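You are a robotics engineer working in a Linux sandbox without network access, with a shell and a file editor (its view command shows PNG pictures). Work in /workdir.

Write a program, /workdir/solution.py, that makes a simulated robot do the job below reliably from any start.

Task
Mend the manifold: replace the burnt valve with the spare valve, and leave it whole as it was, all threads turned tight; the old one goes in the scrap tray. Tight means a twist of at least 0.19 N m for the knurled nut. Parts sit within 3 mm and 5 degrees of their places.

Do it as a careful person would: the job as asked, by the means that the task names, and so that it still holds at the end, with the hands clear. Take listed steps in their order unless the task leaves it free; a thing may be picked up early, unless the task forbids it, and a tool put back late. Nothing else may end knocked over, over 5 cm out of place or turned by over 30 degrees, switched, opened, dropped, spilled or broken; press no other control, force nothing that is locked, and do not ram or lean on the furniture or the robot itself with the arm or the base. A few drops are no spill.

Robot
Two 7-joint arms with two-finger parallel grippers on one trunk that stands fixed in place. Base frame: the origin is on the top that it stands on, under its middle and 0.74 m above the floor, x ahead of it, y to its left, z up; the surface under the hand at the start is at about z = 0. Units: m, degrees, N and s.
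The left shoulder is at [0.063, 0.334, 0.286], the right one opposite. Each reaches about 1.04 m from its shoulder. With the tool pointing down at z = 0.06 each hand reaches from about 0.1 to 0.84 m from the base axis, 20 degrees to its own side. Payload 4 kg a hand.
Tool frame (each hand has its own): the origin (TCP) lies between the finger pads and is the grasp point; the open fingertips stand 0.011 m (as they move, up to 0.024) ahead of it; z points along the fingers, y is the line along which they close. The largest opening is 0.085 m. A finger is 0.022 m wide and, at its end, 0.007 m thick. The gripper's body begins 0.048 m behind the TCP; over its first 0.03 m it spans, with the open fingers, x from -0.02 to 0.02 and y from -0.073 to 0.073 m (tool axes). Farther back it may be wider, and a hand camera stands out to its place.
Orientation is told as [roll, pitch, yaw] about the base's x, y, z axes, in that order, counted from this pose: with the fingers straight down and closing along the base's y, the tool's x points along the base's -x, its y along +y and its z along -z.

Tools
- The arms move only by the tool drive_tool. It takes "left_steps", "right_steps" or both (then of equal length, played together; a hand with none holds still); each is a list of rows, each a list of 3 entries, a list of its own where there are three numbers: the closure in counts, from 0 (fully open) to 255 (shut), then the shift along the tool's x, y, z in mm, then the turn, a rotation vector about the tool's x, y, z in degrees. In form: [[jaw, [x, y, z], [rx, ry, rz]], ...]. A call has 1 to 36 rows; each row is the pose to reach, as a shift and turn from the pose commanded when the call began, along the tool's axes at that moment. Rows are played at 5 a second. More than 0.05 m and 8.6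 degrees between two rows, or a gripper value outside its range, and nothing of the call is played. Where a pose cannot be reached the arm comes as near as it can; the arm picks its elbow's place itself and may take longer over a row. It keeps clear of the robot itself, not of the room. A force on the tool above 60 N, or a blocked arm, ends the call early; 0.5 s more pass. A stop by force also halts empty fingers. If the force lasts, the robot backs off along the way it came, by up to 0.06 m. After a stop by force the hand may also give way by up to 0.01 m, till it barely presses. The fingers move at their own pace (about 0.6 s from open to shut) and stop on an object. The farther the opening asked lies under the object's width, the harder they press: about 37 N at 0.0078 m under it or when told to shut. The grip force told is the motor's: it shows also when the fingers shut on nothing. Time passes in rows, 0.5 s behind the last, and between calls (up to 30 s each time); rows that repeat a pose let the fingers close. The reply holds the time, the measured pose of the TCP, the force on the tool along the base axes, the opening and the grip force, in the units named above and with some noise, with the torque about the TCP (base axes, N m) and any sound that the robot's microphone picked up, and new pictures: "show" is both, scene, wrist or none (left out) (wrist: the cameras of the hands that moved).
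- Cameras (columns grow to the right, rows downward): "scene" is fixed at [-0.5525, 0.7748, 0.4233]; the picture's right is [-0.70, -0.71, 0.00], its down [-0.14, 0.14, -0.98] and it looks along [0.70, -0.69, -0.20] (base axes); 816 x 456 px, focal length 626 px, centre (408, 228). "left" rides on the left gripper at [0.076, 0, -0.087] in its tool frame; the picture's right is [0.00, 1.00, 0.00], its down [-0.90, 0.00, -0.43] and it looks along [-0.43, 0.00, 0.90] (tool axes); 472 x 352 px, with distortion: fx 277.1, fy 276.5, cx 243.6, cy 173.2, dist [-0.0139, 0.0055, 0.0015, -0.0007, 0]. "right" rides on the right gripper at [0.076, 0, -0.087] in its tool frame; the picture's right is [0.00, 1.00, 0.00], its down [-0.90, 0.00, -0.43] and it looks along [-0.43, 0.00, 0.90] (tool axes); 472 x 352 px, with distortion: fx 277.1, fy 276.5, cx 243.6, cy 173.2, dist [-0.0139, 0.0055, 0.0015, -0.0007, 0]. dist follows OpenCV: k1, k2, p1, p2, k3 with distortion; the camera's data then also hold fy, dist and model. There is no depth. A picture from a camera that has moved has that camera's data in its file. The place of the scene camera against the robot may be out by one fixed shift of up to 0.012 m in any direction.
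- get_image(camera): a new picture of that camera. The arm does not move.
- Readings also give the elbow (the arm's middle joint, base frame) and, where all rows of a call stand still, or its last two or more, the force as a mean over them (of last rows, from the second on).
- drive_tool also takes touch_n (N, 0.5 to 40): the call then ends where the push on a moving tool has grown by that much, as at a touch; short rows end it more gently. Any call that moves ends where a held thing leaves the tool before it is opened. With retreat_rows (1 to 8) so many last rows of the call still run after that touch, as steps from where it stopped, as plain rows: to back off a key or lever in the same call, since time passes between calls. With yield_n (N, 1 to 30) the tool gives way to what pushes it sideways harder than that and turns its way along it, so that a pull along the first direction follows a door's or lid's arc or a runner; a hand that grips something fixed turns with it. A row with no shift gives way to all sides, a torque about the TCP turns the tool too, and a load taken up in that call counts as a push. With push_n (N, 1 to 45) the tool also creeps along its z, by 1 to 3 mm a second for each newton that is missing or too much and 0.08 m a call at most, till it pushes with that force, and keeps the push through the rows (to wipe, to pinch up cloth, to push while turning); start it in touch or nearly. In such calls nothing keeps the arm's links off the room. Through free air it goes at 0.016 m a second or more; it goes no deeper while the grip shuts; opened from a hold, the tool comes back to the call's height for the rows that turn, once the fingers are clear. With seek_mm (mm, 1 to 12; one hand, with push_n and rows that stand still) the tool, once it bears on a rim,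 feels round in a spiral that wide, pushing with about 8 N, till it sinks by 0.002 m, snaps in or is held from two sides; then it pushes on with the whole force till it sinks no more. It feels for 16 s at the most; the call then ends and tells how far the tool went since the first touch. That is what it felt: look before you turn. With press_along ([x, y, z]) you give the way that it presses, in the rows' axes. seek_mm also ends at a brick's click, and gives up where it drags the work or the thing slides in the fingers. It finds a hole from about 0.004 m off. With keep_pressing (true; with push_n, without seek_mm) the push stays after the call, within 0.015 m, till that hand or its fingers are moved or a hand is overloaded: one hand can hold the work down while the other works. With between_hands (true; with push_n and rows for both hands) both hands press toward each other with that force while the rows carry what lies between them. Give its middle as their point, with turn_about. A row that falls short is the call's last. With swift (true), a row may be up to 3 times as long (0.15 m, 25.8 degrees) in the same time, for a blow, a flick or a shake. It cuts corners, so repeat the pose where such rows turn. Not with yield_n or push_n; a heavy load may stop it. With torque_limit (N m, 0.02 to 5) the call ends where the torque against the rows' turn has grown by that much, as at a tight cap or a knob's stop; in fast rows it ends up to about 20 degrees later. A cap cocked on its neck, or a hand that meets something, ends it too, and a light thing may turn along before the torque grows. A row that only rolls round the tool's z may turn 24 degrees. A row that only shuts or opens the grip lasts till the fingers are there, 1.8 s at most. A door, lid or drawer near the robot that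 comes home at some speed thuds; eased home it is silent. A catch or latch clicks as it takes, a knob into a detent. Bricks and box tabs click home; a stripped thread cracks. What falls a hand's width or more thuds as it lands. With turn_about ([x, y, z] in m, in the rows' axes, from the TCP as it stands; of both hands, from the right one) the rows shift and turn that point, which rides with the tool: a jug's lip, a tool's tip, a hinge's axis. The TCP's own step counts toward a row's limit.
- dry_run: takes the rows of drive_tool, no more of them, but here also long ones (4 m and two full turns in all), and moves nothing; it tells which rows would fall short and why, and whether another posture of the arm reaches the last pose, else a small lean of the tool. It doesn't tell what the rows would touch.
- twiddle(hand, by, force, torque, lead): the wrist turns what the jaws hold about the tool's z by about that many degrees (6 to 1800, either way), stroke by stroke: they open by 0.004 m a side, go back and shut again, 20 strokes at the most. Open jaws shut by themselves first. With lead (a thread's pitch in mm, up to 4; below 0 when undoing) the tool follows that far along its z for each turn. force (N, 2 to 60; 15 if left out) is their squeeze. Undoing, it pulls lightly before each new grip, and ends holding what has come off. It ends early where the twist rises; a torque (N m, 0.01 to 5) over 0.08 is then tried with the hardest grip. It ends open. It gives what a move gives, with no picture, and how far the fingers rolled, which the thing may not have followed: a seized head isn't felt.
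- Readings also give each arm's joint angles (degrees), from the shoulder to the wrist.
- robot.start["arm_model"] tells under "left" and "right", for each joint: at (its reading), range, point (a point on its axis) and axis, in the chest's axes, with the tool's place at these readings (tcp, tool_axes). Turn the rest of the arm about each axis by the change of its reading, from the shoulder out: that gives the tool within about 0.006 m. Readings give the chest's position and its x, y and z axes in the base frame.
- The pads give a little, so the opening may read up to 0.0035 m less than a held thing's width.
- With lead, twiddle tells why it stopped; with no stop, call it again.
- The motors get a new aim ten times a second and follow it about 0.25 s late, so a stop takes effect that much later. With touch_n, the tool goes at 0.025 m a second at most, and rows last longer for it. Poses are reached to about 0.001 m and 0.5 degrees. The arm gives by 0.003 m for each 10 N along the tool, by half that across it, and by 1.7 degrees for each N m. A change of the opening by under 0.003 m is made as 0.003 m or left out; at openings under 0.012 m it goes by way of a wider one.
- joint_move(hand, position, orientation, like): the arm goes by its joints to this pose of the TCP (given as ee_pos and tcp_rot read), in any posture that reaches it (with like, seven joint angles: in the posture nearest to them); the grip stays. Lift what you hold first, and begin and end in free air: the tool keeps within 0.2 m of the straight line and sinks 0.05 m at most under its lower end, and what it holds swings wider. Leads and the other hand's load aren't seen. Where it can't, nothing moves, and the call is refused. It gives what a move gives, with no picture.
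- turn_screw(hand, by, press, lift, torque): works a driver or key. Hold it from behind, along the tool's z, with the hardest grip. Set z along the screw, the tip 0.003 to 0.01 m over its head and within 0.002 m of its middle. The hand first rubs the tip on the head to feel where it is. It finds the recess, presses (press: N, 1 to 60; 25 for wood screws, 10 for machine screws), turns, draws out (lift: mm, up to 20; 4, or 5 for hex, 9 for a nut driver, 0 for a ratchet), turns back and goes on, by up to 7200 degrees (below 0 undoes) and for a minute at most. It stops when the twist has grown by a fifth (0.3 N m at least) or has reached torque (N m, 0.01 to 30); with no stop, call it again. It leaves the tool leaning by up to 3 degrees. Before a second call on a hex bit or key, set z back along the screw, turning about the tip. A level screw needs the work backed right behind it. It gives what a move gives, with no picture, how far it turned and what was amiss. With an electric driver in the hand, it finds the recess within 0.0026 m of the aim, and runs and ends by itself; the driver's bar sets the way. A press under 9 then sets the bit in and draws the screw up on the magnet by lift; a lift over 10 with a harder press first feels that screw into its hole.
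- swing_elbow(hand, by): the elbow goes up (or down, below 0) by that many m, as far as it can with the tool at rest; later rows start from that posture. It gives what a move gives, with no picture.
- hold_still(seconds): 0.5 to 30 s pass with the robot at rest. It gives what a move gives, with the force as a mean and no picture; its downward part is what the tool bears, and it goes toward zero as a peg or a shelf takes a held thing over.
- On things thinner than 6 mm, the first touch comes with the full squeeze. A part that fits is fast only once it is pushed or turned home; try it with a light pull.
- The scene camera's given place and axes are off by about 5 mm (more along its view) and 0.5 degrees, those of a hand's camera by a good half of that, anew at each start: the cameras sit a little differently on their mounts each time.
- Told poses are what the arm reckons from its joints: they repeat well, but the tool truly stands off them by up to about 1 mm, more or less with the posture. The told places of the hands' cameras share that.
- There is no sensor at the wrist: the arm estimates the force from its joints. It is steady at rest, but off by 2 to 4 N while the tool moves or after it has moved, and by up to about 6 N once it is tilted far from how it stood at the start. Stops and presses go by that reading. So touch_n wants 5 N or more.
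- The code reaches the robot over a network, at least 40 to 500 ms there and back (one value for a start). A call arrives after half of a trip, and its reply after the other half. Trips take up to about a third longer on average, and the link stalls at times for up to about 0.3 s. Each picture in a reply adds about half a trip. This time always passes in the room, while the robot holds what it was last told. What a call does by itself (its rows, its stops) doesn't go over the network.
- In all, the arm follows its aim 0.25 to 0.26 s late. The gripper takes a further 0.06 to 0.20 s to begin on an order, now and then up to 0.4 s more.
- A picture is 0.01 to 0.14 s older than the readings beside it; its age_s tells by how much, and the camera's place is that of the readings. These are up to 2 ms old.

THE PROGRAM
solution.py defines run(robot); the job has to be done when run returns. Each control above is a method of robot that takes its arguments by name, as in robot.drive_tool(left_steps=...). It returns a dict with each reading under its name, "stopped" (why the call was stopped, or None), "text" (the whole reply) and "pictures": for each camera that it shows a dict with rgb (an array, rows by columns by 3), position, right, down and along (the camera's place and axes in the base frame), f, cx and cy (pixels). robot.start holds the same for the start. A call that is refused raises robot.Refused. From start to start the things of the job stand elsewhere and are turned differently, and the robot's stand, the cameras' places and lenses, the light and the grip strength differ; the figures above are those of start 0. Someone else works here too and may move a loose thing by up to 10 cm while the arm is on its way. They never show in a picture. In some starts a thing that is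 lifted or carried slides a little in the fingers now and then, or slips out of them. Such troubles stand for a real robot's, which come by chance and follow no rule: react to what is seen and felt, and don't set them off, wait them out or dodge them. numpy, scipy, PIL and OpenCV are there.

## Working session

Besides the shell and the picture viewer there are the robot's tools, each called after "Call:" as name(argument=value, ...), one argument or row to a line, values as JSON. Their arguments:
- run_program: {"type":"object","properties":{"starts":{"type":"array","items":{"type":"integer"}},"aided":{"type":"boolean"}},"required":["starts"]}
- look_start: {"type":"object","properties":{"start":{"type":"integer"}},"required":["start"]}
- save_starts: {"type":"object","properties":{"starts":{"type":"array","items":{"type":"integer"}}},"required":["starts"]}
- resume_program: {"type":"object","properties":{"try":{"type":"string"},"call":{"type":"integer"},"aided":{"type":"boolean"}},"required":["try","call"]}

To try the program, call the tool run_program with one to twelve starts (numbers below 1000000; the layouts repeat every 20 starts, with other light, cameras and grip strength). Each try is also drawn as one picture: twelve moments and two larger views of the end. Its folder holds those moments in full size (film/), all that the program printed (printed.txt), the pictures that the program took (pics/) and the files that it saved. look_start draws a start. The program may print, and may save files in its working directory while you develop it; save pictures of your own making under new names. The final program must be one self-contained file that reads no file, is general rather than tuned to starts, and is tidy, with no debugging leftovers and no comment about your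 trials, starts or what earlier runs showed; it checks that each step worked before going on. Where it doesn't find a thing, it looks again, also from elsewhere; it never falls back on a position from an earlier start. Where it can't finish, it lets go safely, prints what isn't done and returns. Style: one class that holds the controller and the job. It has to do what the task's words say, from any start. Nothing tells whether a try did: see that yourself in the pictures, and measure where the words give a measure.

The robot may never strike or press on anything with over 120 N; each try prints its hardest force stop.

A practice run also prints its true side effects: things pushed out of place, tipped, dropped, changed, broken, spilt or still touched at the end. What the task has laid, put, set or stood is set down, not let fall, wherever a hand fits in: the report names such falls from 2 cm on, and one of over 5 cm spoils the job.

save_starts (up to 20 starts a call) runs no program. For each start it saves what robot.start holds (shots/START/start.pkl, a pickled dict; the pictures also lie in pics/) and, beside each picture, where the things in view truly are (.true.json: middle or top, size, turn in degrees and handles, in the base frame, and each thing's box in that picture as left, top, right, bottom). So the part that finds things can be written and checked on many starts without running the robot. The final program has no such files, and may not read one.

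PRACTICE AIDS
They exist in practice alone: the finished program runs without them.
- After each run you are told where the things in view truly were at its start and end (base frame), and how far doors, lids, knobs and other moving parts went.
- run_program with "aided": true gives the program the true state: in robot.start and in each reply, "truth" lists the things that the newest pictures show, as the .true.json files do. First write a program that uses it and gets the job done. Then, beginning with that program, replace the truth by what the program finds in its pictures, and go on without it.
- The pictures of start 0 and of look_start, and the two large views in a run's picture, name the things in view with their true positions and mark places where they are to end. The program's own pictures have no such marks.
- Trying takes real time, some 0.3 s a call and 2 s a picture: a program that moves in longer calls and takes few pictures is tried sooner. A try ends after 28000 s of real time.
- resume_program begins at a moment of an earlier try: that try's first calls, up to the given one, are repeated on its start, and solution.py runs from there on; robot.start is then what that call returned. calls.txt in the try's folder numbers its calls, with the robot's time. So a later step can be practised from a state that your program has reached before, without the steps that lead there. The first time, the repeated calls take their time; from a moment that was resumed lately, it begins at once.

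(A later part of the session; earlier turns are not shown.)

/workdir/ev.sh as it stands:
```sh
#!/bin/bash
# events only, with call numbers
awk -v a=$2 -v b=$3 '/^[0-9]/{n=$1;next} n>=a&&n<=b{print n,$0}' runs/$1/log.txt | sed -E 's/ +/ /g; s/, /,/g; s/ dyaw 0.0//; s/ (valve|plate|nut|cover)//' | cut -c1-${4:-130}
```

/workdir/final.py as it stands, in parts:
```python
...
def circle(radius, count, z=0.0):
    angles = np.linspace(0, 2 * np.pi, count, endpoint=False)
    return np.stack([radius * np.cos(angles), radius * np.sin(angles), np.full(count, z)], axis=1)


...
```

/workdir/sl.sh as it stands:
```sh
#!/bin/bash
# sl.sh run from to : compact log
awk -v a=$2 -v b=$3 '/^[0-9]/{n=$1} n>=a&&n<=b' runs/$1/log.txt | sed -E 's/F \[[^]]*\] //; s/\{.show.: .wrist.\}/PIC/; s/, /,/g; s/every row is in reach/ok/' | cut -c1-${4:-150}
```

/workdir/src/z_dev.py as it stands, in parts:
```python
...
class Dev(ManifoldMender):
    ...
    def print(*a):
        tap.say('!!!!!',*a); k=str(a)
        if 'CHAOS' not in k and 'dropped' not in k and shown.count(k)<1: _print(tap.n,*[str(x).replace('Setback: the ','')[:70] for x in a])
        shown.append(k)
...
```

Call:
run_program(
  starts=[58,75,61,63,66,69,71,77],
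  aided=true,
)

```text
start 58: the program ran to its end; ended at 1312 s after 592 calls; force stops 0; side effects: valve new was dropped, not set down; valve nut was dropped, not set down; valve end was dropped, not set down; valve nut was dropped, not set down; picture: runs/021_start58/film.png
truly, at the start (base frame, m): grey valve middle [0.24, -0.16, 0.037], turned -90.0 degrees; spare valve middle [0.289, -0.272, 0.009], turned -121.0 degrees; feed plate middle [0.24, -0.144, 0.07], turned -90.0 degrees; grey valve middle [0.24, -0.161, 0.087], turned -90.0 degrees; end cover middle [0.24, -0.15, 0.104], turned -90.0 degrees; knurled nut middle [0.24, -0.122, 0.12], turned -90.0 degrees; knurled nut middle [0.24, -0.178, 0.12], turned -90.0 degrees; burnt valve middle [0.24, -0.16, 0.053], turned -90.0 degrees; scrap tray top [0.27, 0.1, 0.004], turned -90.0 degrees; valve leaflet middle [0.547, -0.038, 0.133], turned -100.0 degrees; scrap tray middle [0.27, 0.1, 0.015], turned -90.0 degrees
truly, at the end (base frame, m): grey valve middle [0.24, -0.161, 0.037], turned -90.0 degrees; spare valve middle [0.239, -0.161, 0.053], turned -90.0 degrees; feed plate middle [0.24, -0.145, 0.07], turned -90.0 degrees; grey valve middle [0.239, -0.161, 0.087], turned -90.0 degrees; end cover middle [0.24, -0.151, 0.104], turned -90.0 degrees; knurled nut middle [0.24, -0.122, 0.12], turned -10.0 degrees; knurled nut middle [0.24, -0.178, 0.12], turned 40.0 degrees; burnt valve middle [0.27, 0.099, 0.013], turned -90.0 degrees; scrap tray top [0.27, 0.1, 0.004], turned -90.0 degrees; valve leaflet middle [0.548, -0.038, 0.133], turned -100.0 degrees; scrap tray middle [0.27, 0.1, 0.015], turned -90.0 degrees
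219 feed plate slipped out of the fingers.
323 first nut lies where no hand can get at it.
592 The manifold is mended.

start 75: the program ran to its end; ended at 1673 s after 760 calls; force stops 0; side effects: valve nut was dropped, not set down; valve nut was dropped, not set down; valve end was dropped, not set down; valve high was dropped, not set down; valve new was dropped, not set down; picture: runs/021_start75/film.png
truly, at the start (base frame, m): grey valve middle [0.19, -0.161, 0.037], turned -90.0 degrees; spare valve middle [0.306, -0.323, 0.009], turned -135.0 degrees; feed plate middle [0.19, -0.144, 0.07], turned -90.0 degrees; grey valve middle [0.19, -0.161, 0.087], turned -90.0 degrees; end cover middle [0.19, -0.15, 0.104], turned -90.0 degrees; knurled nut middle [0.19, -0.122, 0.12], turned -90.0 degrees; knurled nut middle [0.19, -0.178, 0.12], turned -90.0 degrees; burnt valve middle [0.19, -0.161, 0.053], turned -90.0 degrees; scrap tray top [0.22, 0.1, 0.004], turned -90.0 degrees; valve leaflet middle [0.562, -0.159, 0.133], turned -86.0 degrees
truly, at the end (base frame, m): grey valve middle [0.19, -0.161, 0.037], turned -90.0 degrees; spare valve middle [0.189, -0.161, 0.053], turned -90.0 degrees; feed plate middle [0.189, -0.145, 0.07], turned -90.0 degrees; grey valve middle [0.189, -0.161, 0.087], turned -90.0 degrees; end cover middle [0.19, -0.151, 0.104], turned -90.0 degrees; knurled nut middle [0.19, -0.122, 0.12], turned -135.0 degrees; knurled nut middle [0.19, -0.178, 0.12], turned 170.0 degrees; burnt valve middle [0.218, 0.1, 0.013], turned -90.0 degrees; scrap tray top [0.22, 0.1, 0.004], turned -90.0 degrees; scrap tray middle [0.22, 0.1, 0.015], turned -90.0 degrees; valve leaflet middle [0.562, -0.159,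 0.133], turned -86.0 degrees
760 The manifold is mended.

start 61: the program ran to its end; ended at 1061 s after 476 calls; force stops 0; side effects: valve burnt was dropped, not set down; valve nut was dropped, not set down; valve nut was dropped, not set down; valve feed was dropped, not set down; picture: runs/021_start61/film.png
truly, at the start (base frame, m): grey valve middle [0.24, -0.061, 0.037], turned -90.0 degrees; spare valve middle [0.233, -0.268, 0.009], turned 7.0 degrees; feed plate middle [0.24, -0.044, 0.07], turned -90.0 degrees; grey valve middle [0.24, -0.061, 0.087], turned -90.0 degrees; end cover middle [0.24, -0.05, 0.104], turned -90.0 degrees; knurled nut middle [0.24, -0.022, 0.12], turned -90.0 degrees; knurled nut middle [0.24, -0.078, 0.12], turned -90.0 degrees; burnt valve middle [0.24, -0.061, 0.053], turned -90.0 degrees; scrap tray top [0.27, 0.2, 0.004], turned -90.0 degrees; valve leaflet middle [0.586, -0.107, 0.133], turned -81.0 degrees; scrap tray middle [0.27, 0.2, 0.015], turned -90.0 degrees
truly, at the end (base frame, m): grey valve middle [0.24, -0.061, 0.037], turned -90.0 degrees; spare valve middle [0.24, -0.061, 0.053], turned -90.0 degrees; feed plate middle [0.24, -0.045, 0.07], turned -90.0 degrees; grey valve middle [0.239, -0.061, 0.087], turned -90.0 degrees; end cover middle [0.24, -0.051, 0.104], turned -90.0 degrees; knurled nut middle [0.24, -0.022, 0.12], turned -139.0 degrees; knurled nut middle [0.24, -0.078, 0.12], turned -178.0 degrees; burnt valve middle [0.269, 0.181, 0.013], turned -61.0 degrees; scrap tray top [0.268, 0.201, 0.004], turned -90.0 degrees; scrap tray middle [0.268, 0.201, 0.015], turned -90.0 degrees; valve leaflet middle [0.586, -0.107, 0.133], turned -81.0 degrees
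188 fingers met something on their way to the feed plate.
476 The manifold is mended.

start 63: the program ran to its end; ended at 897 s after 363 calls; force stops 0; side effects: none; picture: runs/021_start63/film.png
truly, at the start (base frame, m): grey valve middle [0.19, -0.061, 0.037], turned -90.0 degrees; spare valve middle [0.288, -0.257, 0.009], turned -108.0 degrees; feed plate middle [0.19, -0.044, 0.07], turned -90.0 degrees; grey valve middle [0.19, -0.061, 0.087], turned -90.0 degrees; end cover middle [0.19, -0.05, 0.104], turned -90.0 degrees; knurled nut middle [0.19, -0.022, 0.12], turned -90.0 degrees; knurled nut middle [0.19, -0.078, 0.12], turned -90.0 degrees; burnt valve middle [0.19, -0.061, 0.053], turned -90.0 degrees; scrap tray top [0.22, 0.2, 0.004], turned -90.0 degrees; valve leaflet middle [0.473, 0.071, 0.133], turned -86.0 degrees; scrap tray middle [0.22, 0.2, 0.015], turned -90.0 degrees
truly, at the end (base frame, m): grey valve middle [0.19, -0.061, 0.037], turned -90.0 degrees; spare valve middle [0.189, -0.061, 0.053], turned -90.0 degrees; feed plate middle [0.189, -0.045, 0.07], turned -90.0 degrees; grey valve middle [0.189, -0.061, 0.087], turned -90.0 degrees; end cover middle [0.19, -0.051, 0.104], turned -90.0 degrees; knurled nut middle [0.19, -0.022, 0.12], turned 115.0 degrees; knurled nut middle [0.19, -0.078, 0.12], turned -129.0 degrees; burnt valve middle [0.227, 0.187, 0.013], turned 90.0 degrees; scrap tray top [0.22, 0.2, 0.004], turned -90.0 degrees; valve leaflet middle [0.473, 0.071, 0.133], turned -86.0 degrees; scrap tray middle [0.22, 0.2, 0.015], turned -90.0 degrees
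363 The manifold is mended.

start 66: the program ran to its end; ended at 1041 s after 566 calls; force stops 0; side effects: valve end was dropped, not set down; valve high was dropped, not set down; valve feed was dropped, not set down; valve nut was dropped, not set down; valve nut was dropped, not set down; picture: runs/021_start66/film.png
truly, at the start (base frame, m): grey valve middle [0.24, -0.111, 0.037], turned -90.0 degrees; spare valve middle [0.189, -0.26, 0.009], turned 149.0 degrees; feed plate middle [0.24, -0.094, 0.07], turned -90.0 degrees; grey valve middle [0.24, -0.111, 0.087], turned -90.0 degrees; end cover middle [0.24, -0.1, 0.104], turned -90.0 degrees; knurled nut middle [0.24, -0.072, 0.12], turned -90.0 degrees; knurled nut middle [0.24, -0.128, 0.12], turned -90.0 degrees; burnt valve middle [0.24, -0.111, 0.053], turned -90.0 degrees; scrap tray top [0.27, 0.15, 0.004], turned -90.0 degrees; valve leaflet middle [0.505, -0.026, 0.133], turned -73.0 degrees; scrap tray middle [0.27, 0.15, 0.015], turned -90.0 degrees
truly, at the end (base frame, m): grey valve middle [0.24, -0.111, 0.037], turned -90.0 degrees; spare valve middle [0.24, -0.111, 0.054], turned -90.0 degrees; feed plate middle [0.24, -0.094, 0.071], turned -90.0 degrees; grey valve middle [0.24, -0.111, 0.088], turned -90.0 degrees; end cover middle [0.24, -0.101, 0.104], turned -90.0 degrees; knurled nut middle [-0.025, -0.074, 0.009], turned -101.0 degrees; knurled nut middle [0.328, -0.245, 0.009], turned 158.0 degrees; burnt valve middle [0.27, 0.149, 0.013], turned 90.0 degrees; scrap tray top [0.27, 0.15, 0.004], turned -90.0 degrees; valve leaflet middle [0.505, -0.026, 0.133], turned -73.0 degrees; scrap tray middle [0.27, 0.15, 0.015], turned -90.0 degrees
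116 feed plate slipped out of the fingers.
308 feed plate does not lie still.
552 first nut lies where no hand can get at it.
566 Not done: screwing on the first nut, screwing on the second nut.

start 69: the program ran to its end; ended at 1594 s after 692 calls; force stops 0; side effects: valve nut was dropped, not set down; valve nut was dropped, not set down; picture: runs/021_start69/film.png
truly, at the start (base frame, m): grey valve middle [0.19, -0.16, 0.037], turned -90.0 degrees; spare valve middle [0.234, -0.307, 0.009], turned -39.0 degrees; feed plate middle [0.19, -0.144, 0.07], turned -90.0 degrees; grey valve middle [0.19, -0.161, 0.087], turned -90.0 degrees; end cover middle [0.19, -0.15, 0.104], turned -90.0 degrees; knurled nut middle [0.19, -0.122, 0.12], turned -90.0 degrees; knurled nut middle [0.19, -0.178, 0.12], turned -90.0 degrees; burnt valve middle [0.19, -0.16, 0.053], turned -90.0 degrees; scrap tray top [0.22, 0.1, 0.004], turned -90.0 degrees; valve leaflet middle [0.551, -0.14, 0.133], turned -96.0 degrees
truly, at the end (base frame, m): grey valve middle [0.19, -0.16, 0.037], turned -90.0 degrees; spare valve middle [0.191, -0.161, 0.053], turned -90.0 degrees; feed plate middle [0.189, -0.145, 0.07], turned -90.0 degrees; grey valve middle [0.189, -0.161, 0.087], turned -90.0 degrees; end cover middle [0.19, -0.151, 0.104], turned -90.0 degrees; knurled nut middle [0.19, -0.122, 0.12], turned -154.0 degrees; knurled nut middle [0.19, -0.178, 0.12], turned 140.0 degrees; burnt valve middle [0.223, 0.1, 0.013], turned -90.0 degrees; scrap tray top [0.22, 0.1, 0.004], turned -90.0 degrees; scrap tray middle [0.22, 0.1, 0.015], turned -90.0 degrees; valve leaflet middle [0.551, -0.14, 0.133], turned -96.0 degrees
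213 feed plate slipped out of the fingers.
520 second nut slipped out of the fingers.
692 The manifold is mended.

start 71: the program ran to its end; ended at 1438 s after 701 calls; force stops 0; side effects: valve end was dropped, not set down; valve nut was dropped, not set down; valve nut was dropped, not set down; valve new was dropped, not set down; picture: runs/021_start71/film.png
truly, at the start (base frame, m): grey valve middle [0.24, -0.111, 0.037], turned -90.0 degrees; spare valve middle [0.48, -0.254, 0.009], turned 158.0 degrees; feed plate middle [0.24, -0.094, 0.07], turned -90.0 degrees; grey valve middle [0.24, -0.111, 0.087], turned -90.0 degrees; end cover middle [0.24, -0.1, 0.104], turned -90.0 degrees; knurled nut middle [0.24, -0.072, 0.12], turned -90.0 degrees; knurled nut middle [0.24, -0.128, 0.12], turned -90.0 degrees; burnt valve middle [0.24, -0.111, 0.053], turned -90.0 degrees; scrap tray top [0.27, 0.15, 0.004], turned -90.0 degrees; valve leaflet middle [0.583, 0.039, 0.133], turned -86.0 degrees; scrap tray middle [0.27, 0.15, 0.015], turned -90.0 degrees
truly, at the end (base frame, m): grey valve middle [0.24, -0.111, 0.037], turned -90.0 degrees; spare valve middle [0.24, -0.111, 0.053], turned -90.0 degrees; feed plate middle [0.241, -0.094, 0.07], turned -90.0 degrees; grey valve middle [0.24, -0.111, 0.087], turned -89.0 degrees; end cover middle [0.24, -0.101, 0.104], turned -90.0 degrees; knurled nut middle [0.24, -0.072, 0.12], turned 5.0 degrees; knurled nut middle [0.24, -0.128, 0.12], turned -60.0 degrees; burnt valve middle [0.271, 0.149, 0.013], turned -90.0 degrees; scrap tray top [0.27, 0.15, 0.004], turned -90.0 degrees; scrap tray middle [0.27, 0.15, 0.015], turned -90.0 degrees; valve leaflet middle [0.583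, 0.039, 0.133], turned -86.0 degrees
268 end cover slipped out of the fingers.
365 first nut lies where no hand can get at it.
447 first nut does not lie still.
701 The manifold is mended.

start 77: the program ran to its end; ended at 1178 s after 380 calls; force stops 0; side effects: valve nut was dropped, not set down; valve nut was dropped, not set down; picture: runs/021_start77/film.png
truly, at the start (base frame, m): grey valve middle [0.24, 0.04, 0.037], turned -90.0 degrees; spare valve middle [0.156, -0.162, 0.009], turned -15.0 degrees; feed plate middle [0.24, 0.056, 0.07], turned -90.0 degrees; grey valve middle [0.24, 0.039, 0.087], turned -90.0 degrees; end cover middle [0.24, 0.05, 0.104], turned -90.0 degrees; knurled nut middle [0.24, 0.078, 0.12], turned -90.0 degrees; knurled nut middle [0.24, 0.022, 0.12], turned -90.0 degrees; burnt valve middle [0.24, 0.04, 0.053], turned -90.0 degrees; scrap tray top [0.27, 0.3, 0.004], turned -90.0 degrees; scrap tray middle [0.27, 0.3, 0.015], turned -90.0 degrees; valve leaflet middle [0.589, 0.149, 0.133], turned -103.0 degrees
truly, at the end (base frame, m): grey valve middle [0.239, 0.04, 0.037], turned -90.0 degrees; spare valve middle [0.24, 0.039, 0.053], turned -90.0 degrees; feed plate middle [0.24, 0.056, 0.07], turned -90.0 degrees; grey valve middle [0.24, 0.04, 0.087], turned -90.0 degrees; end cover middle [0.24, 0.049, 0.104], turned -90.0 degrees; knurled nut middle [0.24, 0.078, 0.12], turned 106.0 degrees; knurled nut middle [0.24, 0.022, 0.12], turned -100.0 degrees; burnt valve middle [0.279, 0.309, 0.013], turned -90.0 degrees; scrap tray top [0.27, 0.3, 0.004], turned -90.0 degrees; scrap tray middle [0.27, 0.3, 0.015], turned -90.0 degrees; valve leaflet middle [0.589, 0.149, 0.133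], turned -103.0 degrees
239 end cover slipped out of the fingers.
360 second nut does not come tight.
380 The manifold is mended.
```

```bash
cd /workdir; awk '$1>=343 && $1<=380 && /^[0-9]/ && /twidd/ || /does not come/' runs/021_start77/log.txt | cut -c1-16,17-75,150-330; ./ev.sh 021_start77 318 380 | cut -c1-120; ./ev.sh 021_start66 545 556 | cut -c1-120;  ./sl.sh 021_start66 549 553 200; python3 - <<'EOF'
import cv2,numpy as np
g=cv2.imread('/workdir/runs/021_start66/ground.png'); 
cv2.circle(g,(int((-0.074+0.85)/0.004),int((-0.025+0.1)/0.004)),3,(0,0,255),-1)
g=cv2.resize(g[:110,110:310],None,fx=3,fy=3,interpolation=cv2.INTER_NEAREST)
import glob
fs=sorted(glob.glob('/workdir/runs/021_start66/film/*.png')); print(fs[-3:])
im=cv2.imread(fs[-1]); im=cv2.resize(im,(int(im.shape[1]*330/im.shape[0]),330))
cv2.imwrite('/workdir/v/t.png',np.hstack([g,im]))
EOF
```

```text
350 twidd l 0 915.9 [0.2401, 0.022, 0.138] [0.2, -0.1, 74.0] F [1.4, 0.3, -orque': 0.35, 'lead': 1.0} the twist at the wrist rose to the torque asked for {'fingers rolled': 275.0, 'strokes': 4}
352 twidd l 0 949.9 [0.2403, 0.0219, 0.1409] [-0.1, 0.1, 65.1] F [0.9, -1.6 'torque': 0.35, 'lead': 1.0} the twist at the wrist rose to the torque asked for {'fingers rolled': 294.0, 'strokes': 4}
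354 twidd l 0 980.9 [0.2403, 0.0224, 0.1405] [0.1, -0.4, 69.4] F [0.8, -1.0 'torque': 0.35, 'lead': 1.0} the twist at the wrist rose to the torque asked for {'fingers rolled': 230.0, 'strokes': 4}
356 twidd l 0 996.1 [0.2404, 0.0222, 0.1398] [0.0, 0.0, 97.9] F [-1.0, -0.1'torque': 0.35, 'lead': 1.0} the twist at the wrist rose to the torque asked for {'fingers rolled': 21.0, 'strokes': 2}
358 twidd l 0 1025.3 [0.2401, 0.0216, 0.1406] [0.0, -0.2, 67.7] F [0.7, -1., 'torque': 0.35, 'lead': 1.0} the twist at the wrist rose to the torque asked for {'fingers rolled': 230.0, 'strokes': 4}
360 twidd l 0 1050.9 [0.2401, 0.022, 0.1398] [-0.1, 0.2, 36.3] F [0.9, 0.6,torque': 0.35, 'lead': 1.0} the twist at the wrist rose to the torque asked for {'fingers rolled': 77.0, 'strokes': 4}
!!!!! Setback: the second nut does not come tight.
369 twidd l 0 1097.2 [0.2405, 0.022, 0.1407] [-0.2, 0.3, -25.4] F [1.2, 0.5, 'torque': 0.35, 'lead': 1.0} the twist at the wrist rose to the torque asked for {'fingers rolled': 196.0, 'strokes': 4}
371 twidd l 0 1125.7 [0.2399, 0.0217, 0.1396] [-0.1, 0.1, 31.4] F [-1.1, -20, 'torque': 0.35, 'lead': 1.0} the twist at the wrist rose to the torque asked for {'fingers rolled': 77.0, 'strokes': 4}
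373 twidd l 0 1157.2 [0.24, 0.0217, 0.1408] [0.0, -0.3, 64.4] F [2.0, -0.2,'torque': 0.35, 'lead': 1.0} the twist at the wrist rose to the torque asked for {'fingers rolled': 230.0, 'strokes': 4}
375 twidd l 0 1170.9 [0.2397, 0.0228, 0.1397] [0.1, -0.1, 121.5] F [0.6, 0.0, 'torque': 0.35, 'lead': 1.0} the twist at the wrist rose to the torque asked for {'fingers rolled': 0.0, 'strokes': 2}
320 LOC second [383.8,77.6,0.0] y-0.0 t0.0 e0.88 c1.00 ERR [-1.2,0.6,-0.5] ttilt 0
321 GRASP second left [0.0,0.0,26.5] y89.8 t0.0
323 LOC second [384.1,78.1,0.0] y-0.0 t0.0 e0.82 c1.00 ERR [-0.9,1.1,-0.5] ttilt 0
325 LOC second [384.3,77.9,0.0] y-0.0 t0.0 e1.00 c1.00 ERR [-0.7,0.9,-0.5] ttilt 0
330 GRIP second [1.3,0.3,-27.0] y-0.0 t3.3 n1 e0.88 c0.00 ERR [-0.1,1.2,-0.9] ttilt 0
333 GRIP second [-0.7,-0.9,-26.5] y-0.0 t1.6 n1 e0.91 c1.00 ERR [-0.2,0.9,0.2] ttilt 3
360 !!!!! Setback: the second does not come tight.
365 RODS second [0.6,-0.2,-1.0] y-0.0 t0.0 n3 e1.00 c1.00 ERR [-0.3,1.3,-0.5] ttilt 0
378 RODS second [0.0,-0.3,-0.2] y-0.0 t0.0 n3 e1.00 c1.00 ERR [-0.2,0.7,0.3] ttilt 0
378 ===== withdraw None
380 !!!!! The manifold is mended.
546 LOC first none
549 LOC first [-15.6,-70.3,13.4] y93.5 t90.0 e0.81 c0.65 ERR [8.9,12.2,4.4] ttilt 0
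552 LOC first [-25.7,-74.9,0.0] y-0.0 t0.0 e1.00 c1.00 ERR [-0.7,-0.9,-0.5] ttilt 0
552 GRASP first left none
552 !!!!! Setback: the first lies where no hand can get at it.
554 LOC first [-25.7,-74.9,0.0] y-0.0 t0.0 e1.00 c1.00 ERR [-0.7,-0.9,-0.5] ttilt 0
554 GRASP first left none
554 !!!!! Setback: the first lies where no hand can get at it.
556 LOC first [-25.8,-74.9,0.0] y-0.0 t0.0 e1.00 c1.00 ERR [-0.8,-0.9,-0.5] ttilt 0
556 GRASP first left none
556 !!!!! Setback: the first lies where no hand can get at it.
549 drive l 1 1014.8 [0.2803,0.0596,0.3601] [-0.1,-0.1,90.1] o 0.0699 q [29,6,-25,91,3,84,36] PIC  
   LOC first nut [-15.6,-70.3,13.4] y93.5 t90.0 e0.81 c0.65 ERR [8.9,12.2,4.4] dyaw 0.0 ttilt 0
550 dry left ok
551 drive l 5 1017.3 [0.28,-0.1203,0.3597] [0.0,-0.2,90.1] o 0.0699 q [49,29,-27,62,13,92,17]   
552 drive l 1 1018.2 [0.28,-0.1203,0.3595] [-0.1,-0.1,90.1] o 0.0699 q [49,29,-27,62,13,92,17] PIC  
   LOC first nut [-25.7,-74.9,0.0] y-0.0 t0.0 e1.00 c1.00 ERR [-0.7,-0.9,-0.5] dyaw 0.0 ttilt 0
   GRASP first nut left none
!!!!! Setback: the first nut lies where no hand can get at it.
553 drive l 1 1020.8 [0.28,-0.1203,0.3595] [-0.1,-0.1,90.1] o 0.0699 q [49,29,-27,62,13,92,17]   
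['/workdir/runs/021_start66/film/09_813s.png', '/workdir/runs/021_start66/film/10_933s.png', '/workdir/runs/021_start66/film/11_1041s.png']
```

View /workdir/v/t.png

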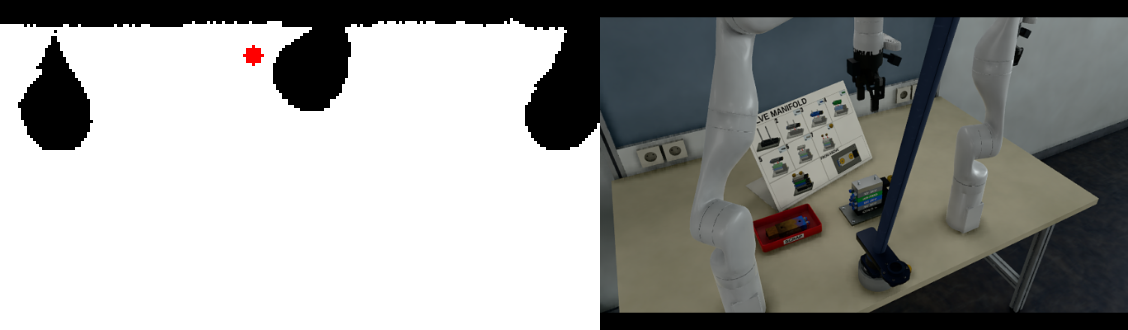

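```bash
cd /workdir; ls; wc -l src/*; cat build.sh; cat src/e_job.py
```

```text
a1.py
a2.py
a3.py
aid.py
b1.py
b10.py
b11.py
b12.py
b13.py
b14.py
b15.py
b16.py
b2.py
b3.py
b4.py
b5.py
b6.py
b7.py
b8.py
b9.py
base.py
build.sh
c2.py
colstat.py
crop.py
e1.py
e2.py
e3.py
e4.py
e5.py
ed.py
ev.sh
final.py
geo.py
lg.py
mont.py
mv.py
old
p1.py
p2.py
p3.py
p4.py
p5.py
pics
runs
shots
sl.sh
solution.py
src
st.py
start0
t1.py
t2.py
t3.py
t4.py
tv.py
tw.py
v
x1.py
x2.py
x3.py
  190 src/a_head.py
  230 src/b_motion.py
  252 src/c_vision.py
  399 src/d_find.py
  428 src/e_job.py
   77 src/z_dev.py
 1576 total
#!/bin/bash
cd /workdir; cat src/a_head.py src/b_motion.py src/c_vision.py src/d_find.py src/e_job.py > final.py
if [ "$1" = final ]; then cp final.py solution.py; else cat final.py src/z_dev.py $2 > solution.py; fi
python3 -c "import solution"

    # ------------------------------------------------------------------ picking up and setting down

    @staticmethod
    def width_of(name, frame=np.eye(4)):
        """How far apart the fingers are on a part that they took from above in that pose."""
        if name in NUTS:
            return 0.027
        return 0.0165 if abs(turned_over(name, frame)) == 90 else 0.042

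    def in_tray(self, name):
        """Whether a part lies wholly inside the tray."""
        corners = placed(inv(self.places[TRAY]) @ self.places[name], self.models[name].corners)
        return (np.abs(corners[:, :2]) < (0.09, 0.055)).all() and corners[:, 2].min() < 0.012

    def drag_clear(self, name):
        """Presses the shut fingers on a part that is hemmed in, and draws it out into the open."""
        self.fumbles = 0
        hand, shift = self.plan_drag(name)
        self.jaws[self.side] = 255
        self.travel(backed(hand, CARRY))
        if not self.still_there(name):
            return
        self.move(raised(hand, 0.04))
        self.feel_to(raised(hand, -0.01), 6)
        self.drive(self.path(self.aim, pose(shift) @ self.aim, 0.005), push_n=10,
                   press_along=(TOOL_AXES @ -self.aim[2, :3]).tolist())
        self.places[name] = pose(shift) @ self.places[name]
        self.fallen.add(name)
        self.move(raised(self.aim, 0.04))
        self.rise()
        self.still_there(name)

    def pick_up(self, name):
        """Takes a loose part, once it has been seen to lie still from near; tells whether its grip is known."""
        self.untwist()
        for count in range(8):
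            frame = self.places[name]
            askew = tilt(frame @ inv(lying(name, turned_over(name, frame)))) > 20 and frame[2, 3] < 0.06
            hold, width = None if askew or self.fumbles > 1 else self.plan_grasp(name), self.width_of(name, frame)
            if hold is None:
                self.drag_clear(name)
                continue
            self.jaws[self.side] = self.jaw_for(width + SPREAD)
            self.travel(backed(self.places[name] @ hold, CARRY))
            if not self.still_there(name):
                continue
            self.move(self.places[name] @ hold @ pose((0, 0, 0.045)))
            if count < 4 and not self.still_there(name):
                continue
            hand = self.places[name] @ hold
            self.fumbles += 1
            self.move(hand @ pose((0, 0, 0.025)))
            if self.feel_to(hand, 12, 0.005) and apart(self.hand, hand)[0] > 0.004:
                raise RuntimeError(f"the fingers met something on their way to the {name}")
            self.close_on(name, width)
            self.fumbles = 0
            self.lost.discard(name)
            self.rise()
            return self.measure_grip()
        raise RuntimeError(f"the {name} does not lie still")

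    def fetch(self, name):
        """Gets a loose part into the left hand with the plain grip, first moving or righting it if need be."""
        for _ in range(7):
            known = self.pick_up(name)
            offset, slant = norm(self.grip[:2, 3]), tilt(self.grip)
            if name == SCRAP:
                fitting = slant < 7 or slant > 173
            else:
                ahead = name in NUTS or abs(wrapped(heading(self.grip) - self.flip)) < 90
                fitting = slant < 7 and offset < 0.004 and ahead
            if known and fitting and self.side == "left":
                return
            if known and name not in (SCRAP, *NUTS) and slant > 160 and offset > 0.012:
                self.hand_over()
            self.park()
        raise RuntimeError(f"the {name} could not be gripped squarely")

    def hand_over(self):
        """Rights a plate that is held upside down by passing it to the other hand, which takes it from above."""
        name, width = self.held, self.width_of(self.held)
        self.travel(MEETING[self.side])
        self.untwist()
        self.swing_to(pose((0.36, 0, HIGH), heading(MEETING[self.side]), 88), LEVEL_POSTURE)
        if not self.measure_grip():
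            raise RuntimeError(f"the {name} sits askew in the fingers")
        part = self.places[name] = self.hand @ self.grip
        free_end = -np.sign(inv(self.grip)[0, 3]) * 0.02
        hands = [part @ pose((free_end, 0, FINGERTIP + 0.004), turn) for turn in (0, 180)]
        hand = min(hands, key=lambda choice: choice[2, 0])
        holder, grip = self.side, self.grip
        self.side, self.held = OTHER[holder], None
        try:
            self.jaws[self.side] = self.jaw_for(width + SPREAD)
            self.swing_to(hand @ pose((0, 0, 0.18)), LEVEL_POSTURE)
            self.move(hand @ pose((0, 0, 0.04)))
            self.feel_to(hand, 12, 0.005)
            self.close_on(name, width)
            holder, grip = self.side, self.grip
        finally:
            self.part_hands(holder, name, grip)

    def part_hands(self, holder, name, grip):
        """Takes the empty hand away from a plate, and turns the one that holds it upright again."""
        self.side = OTHER[holder]
        try:
            self.open_to(self.width_of(name) + SPREAD)
            self.move(self.aim @ pose((0, 0, 0.18)), 0.03)
            self.swing_to(self.rest_pose(self.side))
        finally:
            self.side, self.held, self.grip = holder, name, grip
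        self.swing_to(MEETING[holder])

    def set_down(self, spot, lean=np.eye(4)):
        """Lowers the held part until the surface bears it, and lets go."""
        name, corners = self.held, self.models[self.held].corners
        self.travel(backed(spot @ lean @ inv(self.grip), CARRY))
        self.move(raised(spot @ lean @ inv(self.grip), 0.04))
        known = self.measure_grip() and tilt(spot) < 5
        hand = spot @ lean @ inv(self.grip)
        self.move(raised(hand, 0.025))
        for force in (6, 10):
            self.feel_to(raised(hand, -0.007), force, 0.005)
            if placed(self.hand @ self.grip, corners)[:, 2].min() < placed(spot, corners)[:, 2].min() + 0.007:
                break
        else:
            if known:
                self.ground[tuple(self.cell_of(placed(spot, self.outline(name, 0.002))).T)] = False
                raise RuntimeError(f"something is in the way under the {name}")
        if not known:
            self.fallen.add(name)
        self.open_to(self.opening + 0.012)
        self.places[name] = spot
        self.move(self.aim @ pose((0, 0, 0.05)), 0.02)

    def park(self):
        name = self.held
        self.set_down(self.plan_spot())
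        self.places[name] = self.settled(name)
        self.still_there(name)
        self.rise()

    def settled(self, name):
        """The pose in which a part that was let go is expected to lie."""
        frame = self.places[name]
        if name in NUTS and turned_over(name, frame) in (0, 180):
            return pose((*frame[:2, 3], 0)) @ lying(name, turned_over(name, frame))
        if name not in NUTS and 40 < tilt(frame) < 60:
            return pose((*frame[:2, 3], 0), np.degrees(np.arctan2(frame[1, 0], frame[0, 0])))
        return frame

    # ------------------------------------------------------------------ nuts

    def nut_hand(self, name, height, turn):
        """The hand on a nut whose underside is at that height, turned from the middle of its range."""
        seat = self.seats[name]
        return pose((*seat[:2, 3], height + FINGERTIP + 0.0045), self.middle_yaw("left", seat) + turn)

    def stroke(self, angle, release=True):
        """Shuts on a nut and turns it clockwise by the angle; with release, opens and turns back."""
        start, count = self.aim, int(np.ceil(abs(angle) / 24))
        sink = THREAD_PITCH * angle / 360
        shares = np.arange(count + 1) / count
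        frames = [start @ pose((0, 0, -sink * share), -angle * share) for share in shares]
        jaws = [255] * len(frames)
        if release:
            frames += [frames[-1]] + [start @ pose((0, 0, -sink), -angle * share) for share in shares[::-1]]
            jaws += [255] + [self.jaw_for(0.037)] * len(shares)
        self.drive(frames, jaws)

    def comes_along(self):
        """Pulls lightly on the gripped nut; tells whether it came along, and goes back if it did not."""
        start, height = self.aim, self.hand[2, 3]
        self.drive(self.path(start, raised(start, 0.0045), 0.002))
        if self.hand[2, 3] > height + 0.0025:
            return True
        self.drive(self.path(self.aim, start, 0.003))
        return False

    def turn_back(self, angle):
        self.open_to(0.037)
        self.drive([self.aim @ pose(yaw=turn) for turn in np.linspace(0, angle, 1 + int(np.ceil(abs(angle) / 24)))[1:]])

    def unscrew(self, name):
        if not self.on_rods(name):
            return
        height = min(self.places[name][2, 3], THREAD_START)
        self.jaws["left"] = self.jaw_for(0.038)
        start = self.nut_hand(name, height, -STROKE / 2)
        self.travel(backed(start, CARRY))
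        self.move(start, 0.02)
        for _ in range(int((THREAD_START - height) / THREAD_PITCH * 360 / STROKE - 0.5)):
            self.stroke(-STROKE)
        for _ in range(6):
            self.stroke(-STROKE, release=False)
            self.places[name] = raised(self.seats[name], self.hand[2, 3] - start[2, 3] + height - COVER_TOP)
            self.close_on(name, self.width_of(name))
            if self.comes_along():
                self.rise()
                self.measure_grip()
                self.park()
                return
            self.turn_back(-STROKE)
        raise RuntimeError(f"the {name} does not come off")

    def screw_on(self, name):
        if not self.on_rods(name):
            self.fetch(name)
            self.start_thread(name)
        height = self.places[name][2, 3]
        self.jaws["left"] = self.jaw_for(0.038)
        start = self.nut_hand(name, height, STROKE / 2)
        if self.aim[2, 3] > CARRY - 0.01:
            self.travel(backed(start, CARRY))
        self.move(start, 0.02)
        for _ in range(int((height - COVER_TOP - 0.0006) / THREAD_PITCH * 360 / STROKE)):
            self.stroke(STROKE)
        self.tighten(name)

    def start_thread(self, name):
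        """Sets the held nut on its rod and gives it a first turn; lets go only once the thread holds it."""
        seat = self.seats[name]
        for _ in range(3):
            yaw = self.middle_yaw("left", seat) + STROKE / 2 + heading(self.grip)
            self.enter_rods(pose(seat[:3, 3], yaw), THREAD_START, 7)
            axis, start = pose(seat[:3, 3]), self.aim
            self.drive([axis @ pose((0, 0, -THREAD_PITCH * turn / 360), -turn) @ inv(axis) @ start
                        for turn in np.arange(8, STROKE + 1, 8)])
            if not self.comes_along():
                self.open_to(0.038)
                self.places[name] = raised(seat, THREAD_START - COVER_TOP - THREAD_PITCH * STROKE / 360)
                return
        raise RuntimeError(f"the {name} does not take the thread")

    def tighten(self, name):
        """Turns a nut home until a second try at the same twist no longer moves it, and sees that it is down."""
        self.places[name] = self.seats[name]
        torque = TIGHT
        for _ in range(6):
            self.move(self.nut_hand(name, COVER_TOP + 0.001, 0), 0.02)
            self.settle(self.robot.twiddle(hand="left", by=540, force=20, torque=torque, lead=THREAD_PITCH * 1000))
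            self.jaws["left"] = self.jaw_for(0.039)
            if "rose to the torque" not in (self.reply["stopped"] or ""):
                torque = max(0.26, torque - 0.03)
            elif abs(self.reply["fingers rolled"]) < 20:
                break
        else:
            raise RuntimeError(f"the {name} does not come tight")
        self.confirm_seated(name)

    # ------------------------------------------------------------------ plates

    def enter_rods(self, seat, floor, force):
        """Lines the held part up over the rod tips and lowers it onto them, at most to the floor height."""
        hover = raised(seat, ROD_TIP + 0.006 - seat[2, 3])
        self.travel(backed(hover @ inv(self.grip), CARRY))
        for attempt in range(4):
            self.move(raised(hover, 0.006) @ inv(self.grip), 0.02)
            if not self.measure_grip() or tilt(self.grip) > 12:
                raise RuntimeError(f"the {self.held} sits askew in the fingers")
            self.move(hover @ inv(self.grip))
            for _ in range(3):
                error = (hover - self.hand @ self.grip)[:3, 3] * (1, 1, 0)
                if norm(error) > 0.0005:
                    self.drive([pose(0.8 * error) @ self.aim])
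            self.feel_to(raised(self.aim, floor - 0.004 - hover[2, 3]), force, 0.003)
            if attempt and (self.hand @ self.grip)[2, 3] > ROD_TIP - 0.003:
                self.drive([self.aim] * 3, push_n=8, seek_mm=4)
            if (self.hand @ self.grip)[2, 3] < ROD_TIP - 0.003:
                return
        raise RuntimeError(f"the {self.held} does not go onto the rods")

    def confirm_seated(self, name):
        frame = self.see_on_rods(name)
        if frame is None or (frame - self.seats[name])[2, 3] > SEATED:
            raise RuntimeError(f"the {name} is not down in its place")
        self.places[name] = self.seats[name]

    def lift_off(self, name):
        """Draws the uppermost plate off the rods."""
        self.use("left")
        self.jaws["left"] = self.jaw_for(self.width_of(name) + SPREAD)
        frame = self.see_on_rods(name)
        if frame is None:
            raise RuntimeError(f"the {name} is not seen on top of the stack")
        seat = self.seats[name]
        self.places[name] = frame if frame[2, 3] > seat[2, 3] + SEATED else seat
        self.move(self.places[name] @ self.plain_hold(), 0.02)
        self.close_on(name, self.width_of(name))
        self.rise()
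        self.measure_grip()

    def take_off(self, name):
        if self.on_rods(name):
            self.lift_off(name)
            self.park()

    def put_on(self, name):
        seat = self.seats[name]
        if self.on_rods(name):
            if self.places[name][2, 3] < seat[2, 3] + SEATED:
                return self.confirm_seated(name)
            self.lift_off(name)
        else:
            self.fetch(name)
        self.enter_rods(seat, ROD_TIP - 0.008, 12)
        for force in (10, 16, 22):
            gap = (self.hand @ self.grip - seat)[2, 3]
            self.feel_to(raised(self.aim, -gap - 0.005), force, 0.005)
            if (self.hand @ self.grip - seat)[2, 3] < 0.002:
                break
        self.open_to(self.width_of(name) + SPREAD)
        self.places[name] = seat
        self.confirm_seated(name)

    def sight_tray(self):
        """Finds the tray anew from beside it, where the held part does not hide it."""
        for _ in range(5):
            tray = self.places[TRAY]
            posts = np.array([pose((*tray[:2, 3], CARRY + 0.02), yaw) @ pose((-0.02, beside, 0))
                              for yaw in range(0, 360, 20) for beside in (-0.14, 0.14)])
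            room = self.clearance(posts, self.hand_points(self.opening, self.held), self.obstacles(self.held))
            posts = sorted(posts[self.in_range(self.side, posts) & (room > 0.015)],
                           key=lambda post: np.dot(apart(post, self.aim), (1, 0.002)))
            post = next((post for post in posts[:10] if self.reaches(post)), None)
            if post is not None:
                self.travel(post)
            if self.still_there(TRAY) and self.still_there(TRAY):
                return
        raise RuntimeError("the scrap tray does not lie still")

    def scrap(self, name):
        if self.in_tray(name):
            return
        if self.on_rods(name):
            self.lift_off(name)
        else:
            self.fetch(name)
        self.sight_tray()
        tray, rest = self.places[TRAY], self.best_rest()
        outward = tray[:3, 3] * (1, 1, 0) - SHOULDERS[self.side] * (1, 1, 0)
        across = np.cross((0, 0, 1), outward / norm(outward))
        options, shifts = [], [(0, 0), *product((0.01, -0.01), (0.007, -0.007))]
        for lean, (x, y), turn in product((0, 4, 8, 12, 18, 25), shifts, (0, 180)):
            spot = tray @ pose((x, y, TRAY_FLOOR), turn) @ pose((0.0105, 0, 0)) @ rest
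            options.append((spot, twist(np.r_[0, 0, 0, lean * across @ spot[:3, :3]])))
        hands = np.array([spot @ lean @ inv(self.grip) for spot, lean in options])
        room = self.clearance(hands, self.hand_points(0.053), self.obstacles(name, TRAY))
        usable = np.flatnonzero(self.in_range(self.side, hands))
        usable = sorted(usable, key=lambda index: room[index] < 0.004)
        index = self.first_reachable(hands[usable])
        if index is None:
            raise RuntimeError("the hand cannot get into the scrap tray")
        self.set_down(*options[usable[index]])
        self.rise()
        self.fallen.add(name)
        self.still_there(name)
        if not self.still_there(TRAY):
            self.sight_tray()
        if not self.in_tray(name):
            raise RuntimeError(f"the {name} is not in the scrap tray")

    # ------------------------------------------------------------------ the job

    def make_ready(self, name):
        """Moves a part that the left hand cannot take with the plain grip to where it can."""
        hold = self.plan_grasp(name)
        if hold is None or self.side != "left" or not np.allclose(hold, self.plain_hold(), atol=1e-3):
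            self.pick_up(name)
            self.park()
        self.use("left")

    def make_safe(self):
        """Sets down whatever is held and draws the open hand back."""
        if self.held:
            self.rise()
            self.park()
        if self.aim[2, 3] < CARRY - 0.002:
            self.open_to(self.opening + 0.012)
            self.rise()
        self.open_to(0.07)

    def attempt(self, action, name):
        """Carries a step out, and after a mishap finds the part again and goes on from there."""
        for count in range(9):
            try:
                if count:
                    self.make_safe()
                    if name in self.places and self.seats:
                        self.search(name)
                    self.use("left")
                self.untwist()
                action(*filter(None, [name]))
                return True
            except (RuntimeError, ValueError, self.robot.Refused) as mishap:
                print(f"Setback: {mishap}.")
        return False

    def run(self):
        above = STACK[:STACK.index(SCRAP):-1]
        steps = [("unfolding the arms", self.unfold_arms, None), ("finding the things", self.survey, None),
                 ("measuring the manifold", self.measure_manifold, None),
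                 ("laying the spare valve ready", self.make_ready, SPARE)]
        steps += [(f"unscrewing the {name}", self.unscrew, name) for name in NUTS]
        steps += [(f"taking off the {name}", self.take_off, name) for name in above]
        steps += [("scrapping the burnt valve", self.scrap, SCRAP)]
        steps += [(f"fitting the {name}", self.put_on, name) for name in (SPARE, *above[::-1])]
        steps += [(f"screwing on the {name}", self.screw_on, name) for name in NUTS]
        while steps and self.attempt(*steps[0][1:]):
            steps.pop(0)
        if not self.attempt(self.withdraw, None) and self.held:
            self.let_down()
        print("Not done: " + ", ".join(step[0] for step in steps) + "." if steps else "The manifold is mended.")

    def let_down(self):
        """Lowers the held part onto whatever is beneath it, lets go and draws the hand back."""
        self.feel_to(raised(self.aim, FINGERTIP - self.aim[2, 3]), 8, 0.012)
        self.open_to(self.opening + 0.012)
        self.drive(self.path(self.aim, backed(self.aim, HIGH)))

    def withdraw(self):
        self.make_safe()
        self.move(backed(self.aim, max(self.aim[2, 3], 0.26)))


def run(robot):
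    ManifoldMender(robot).run()
```

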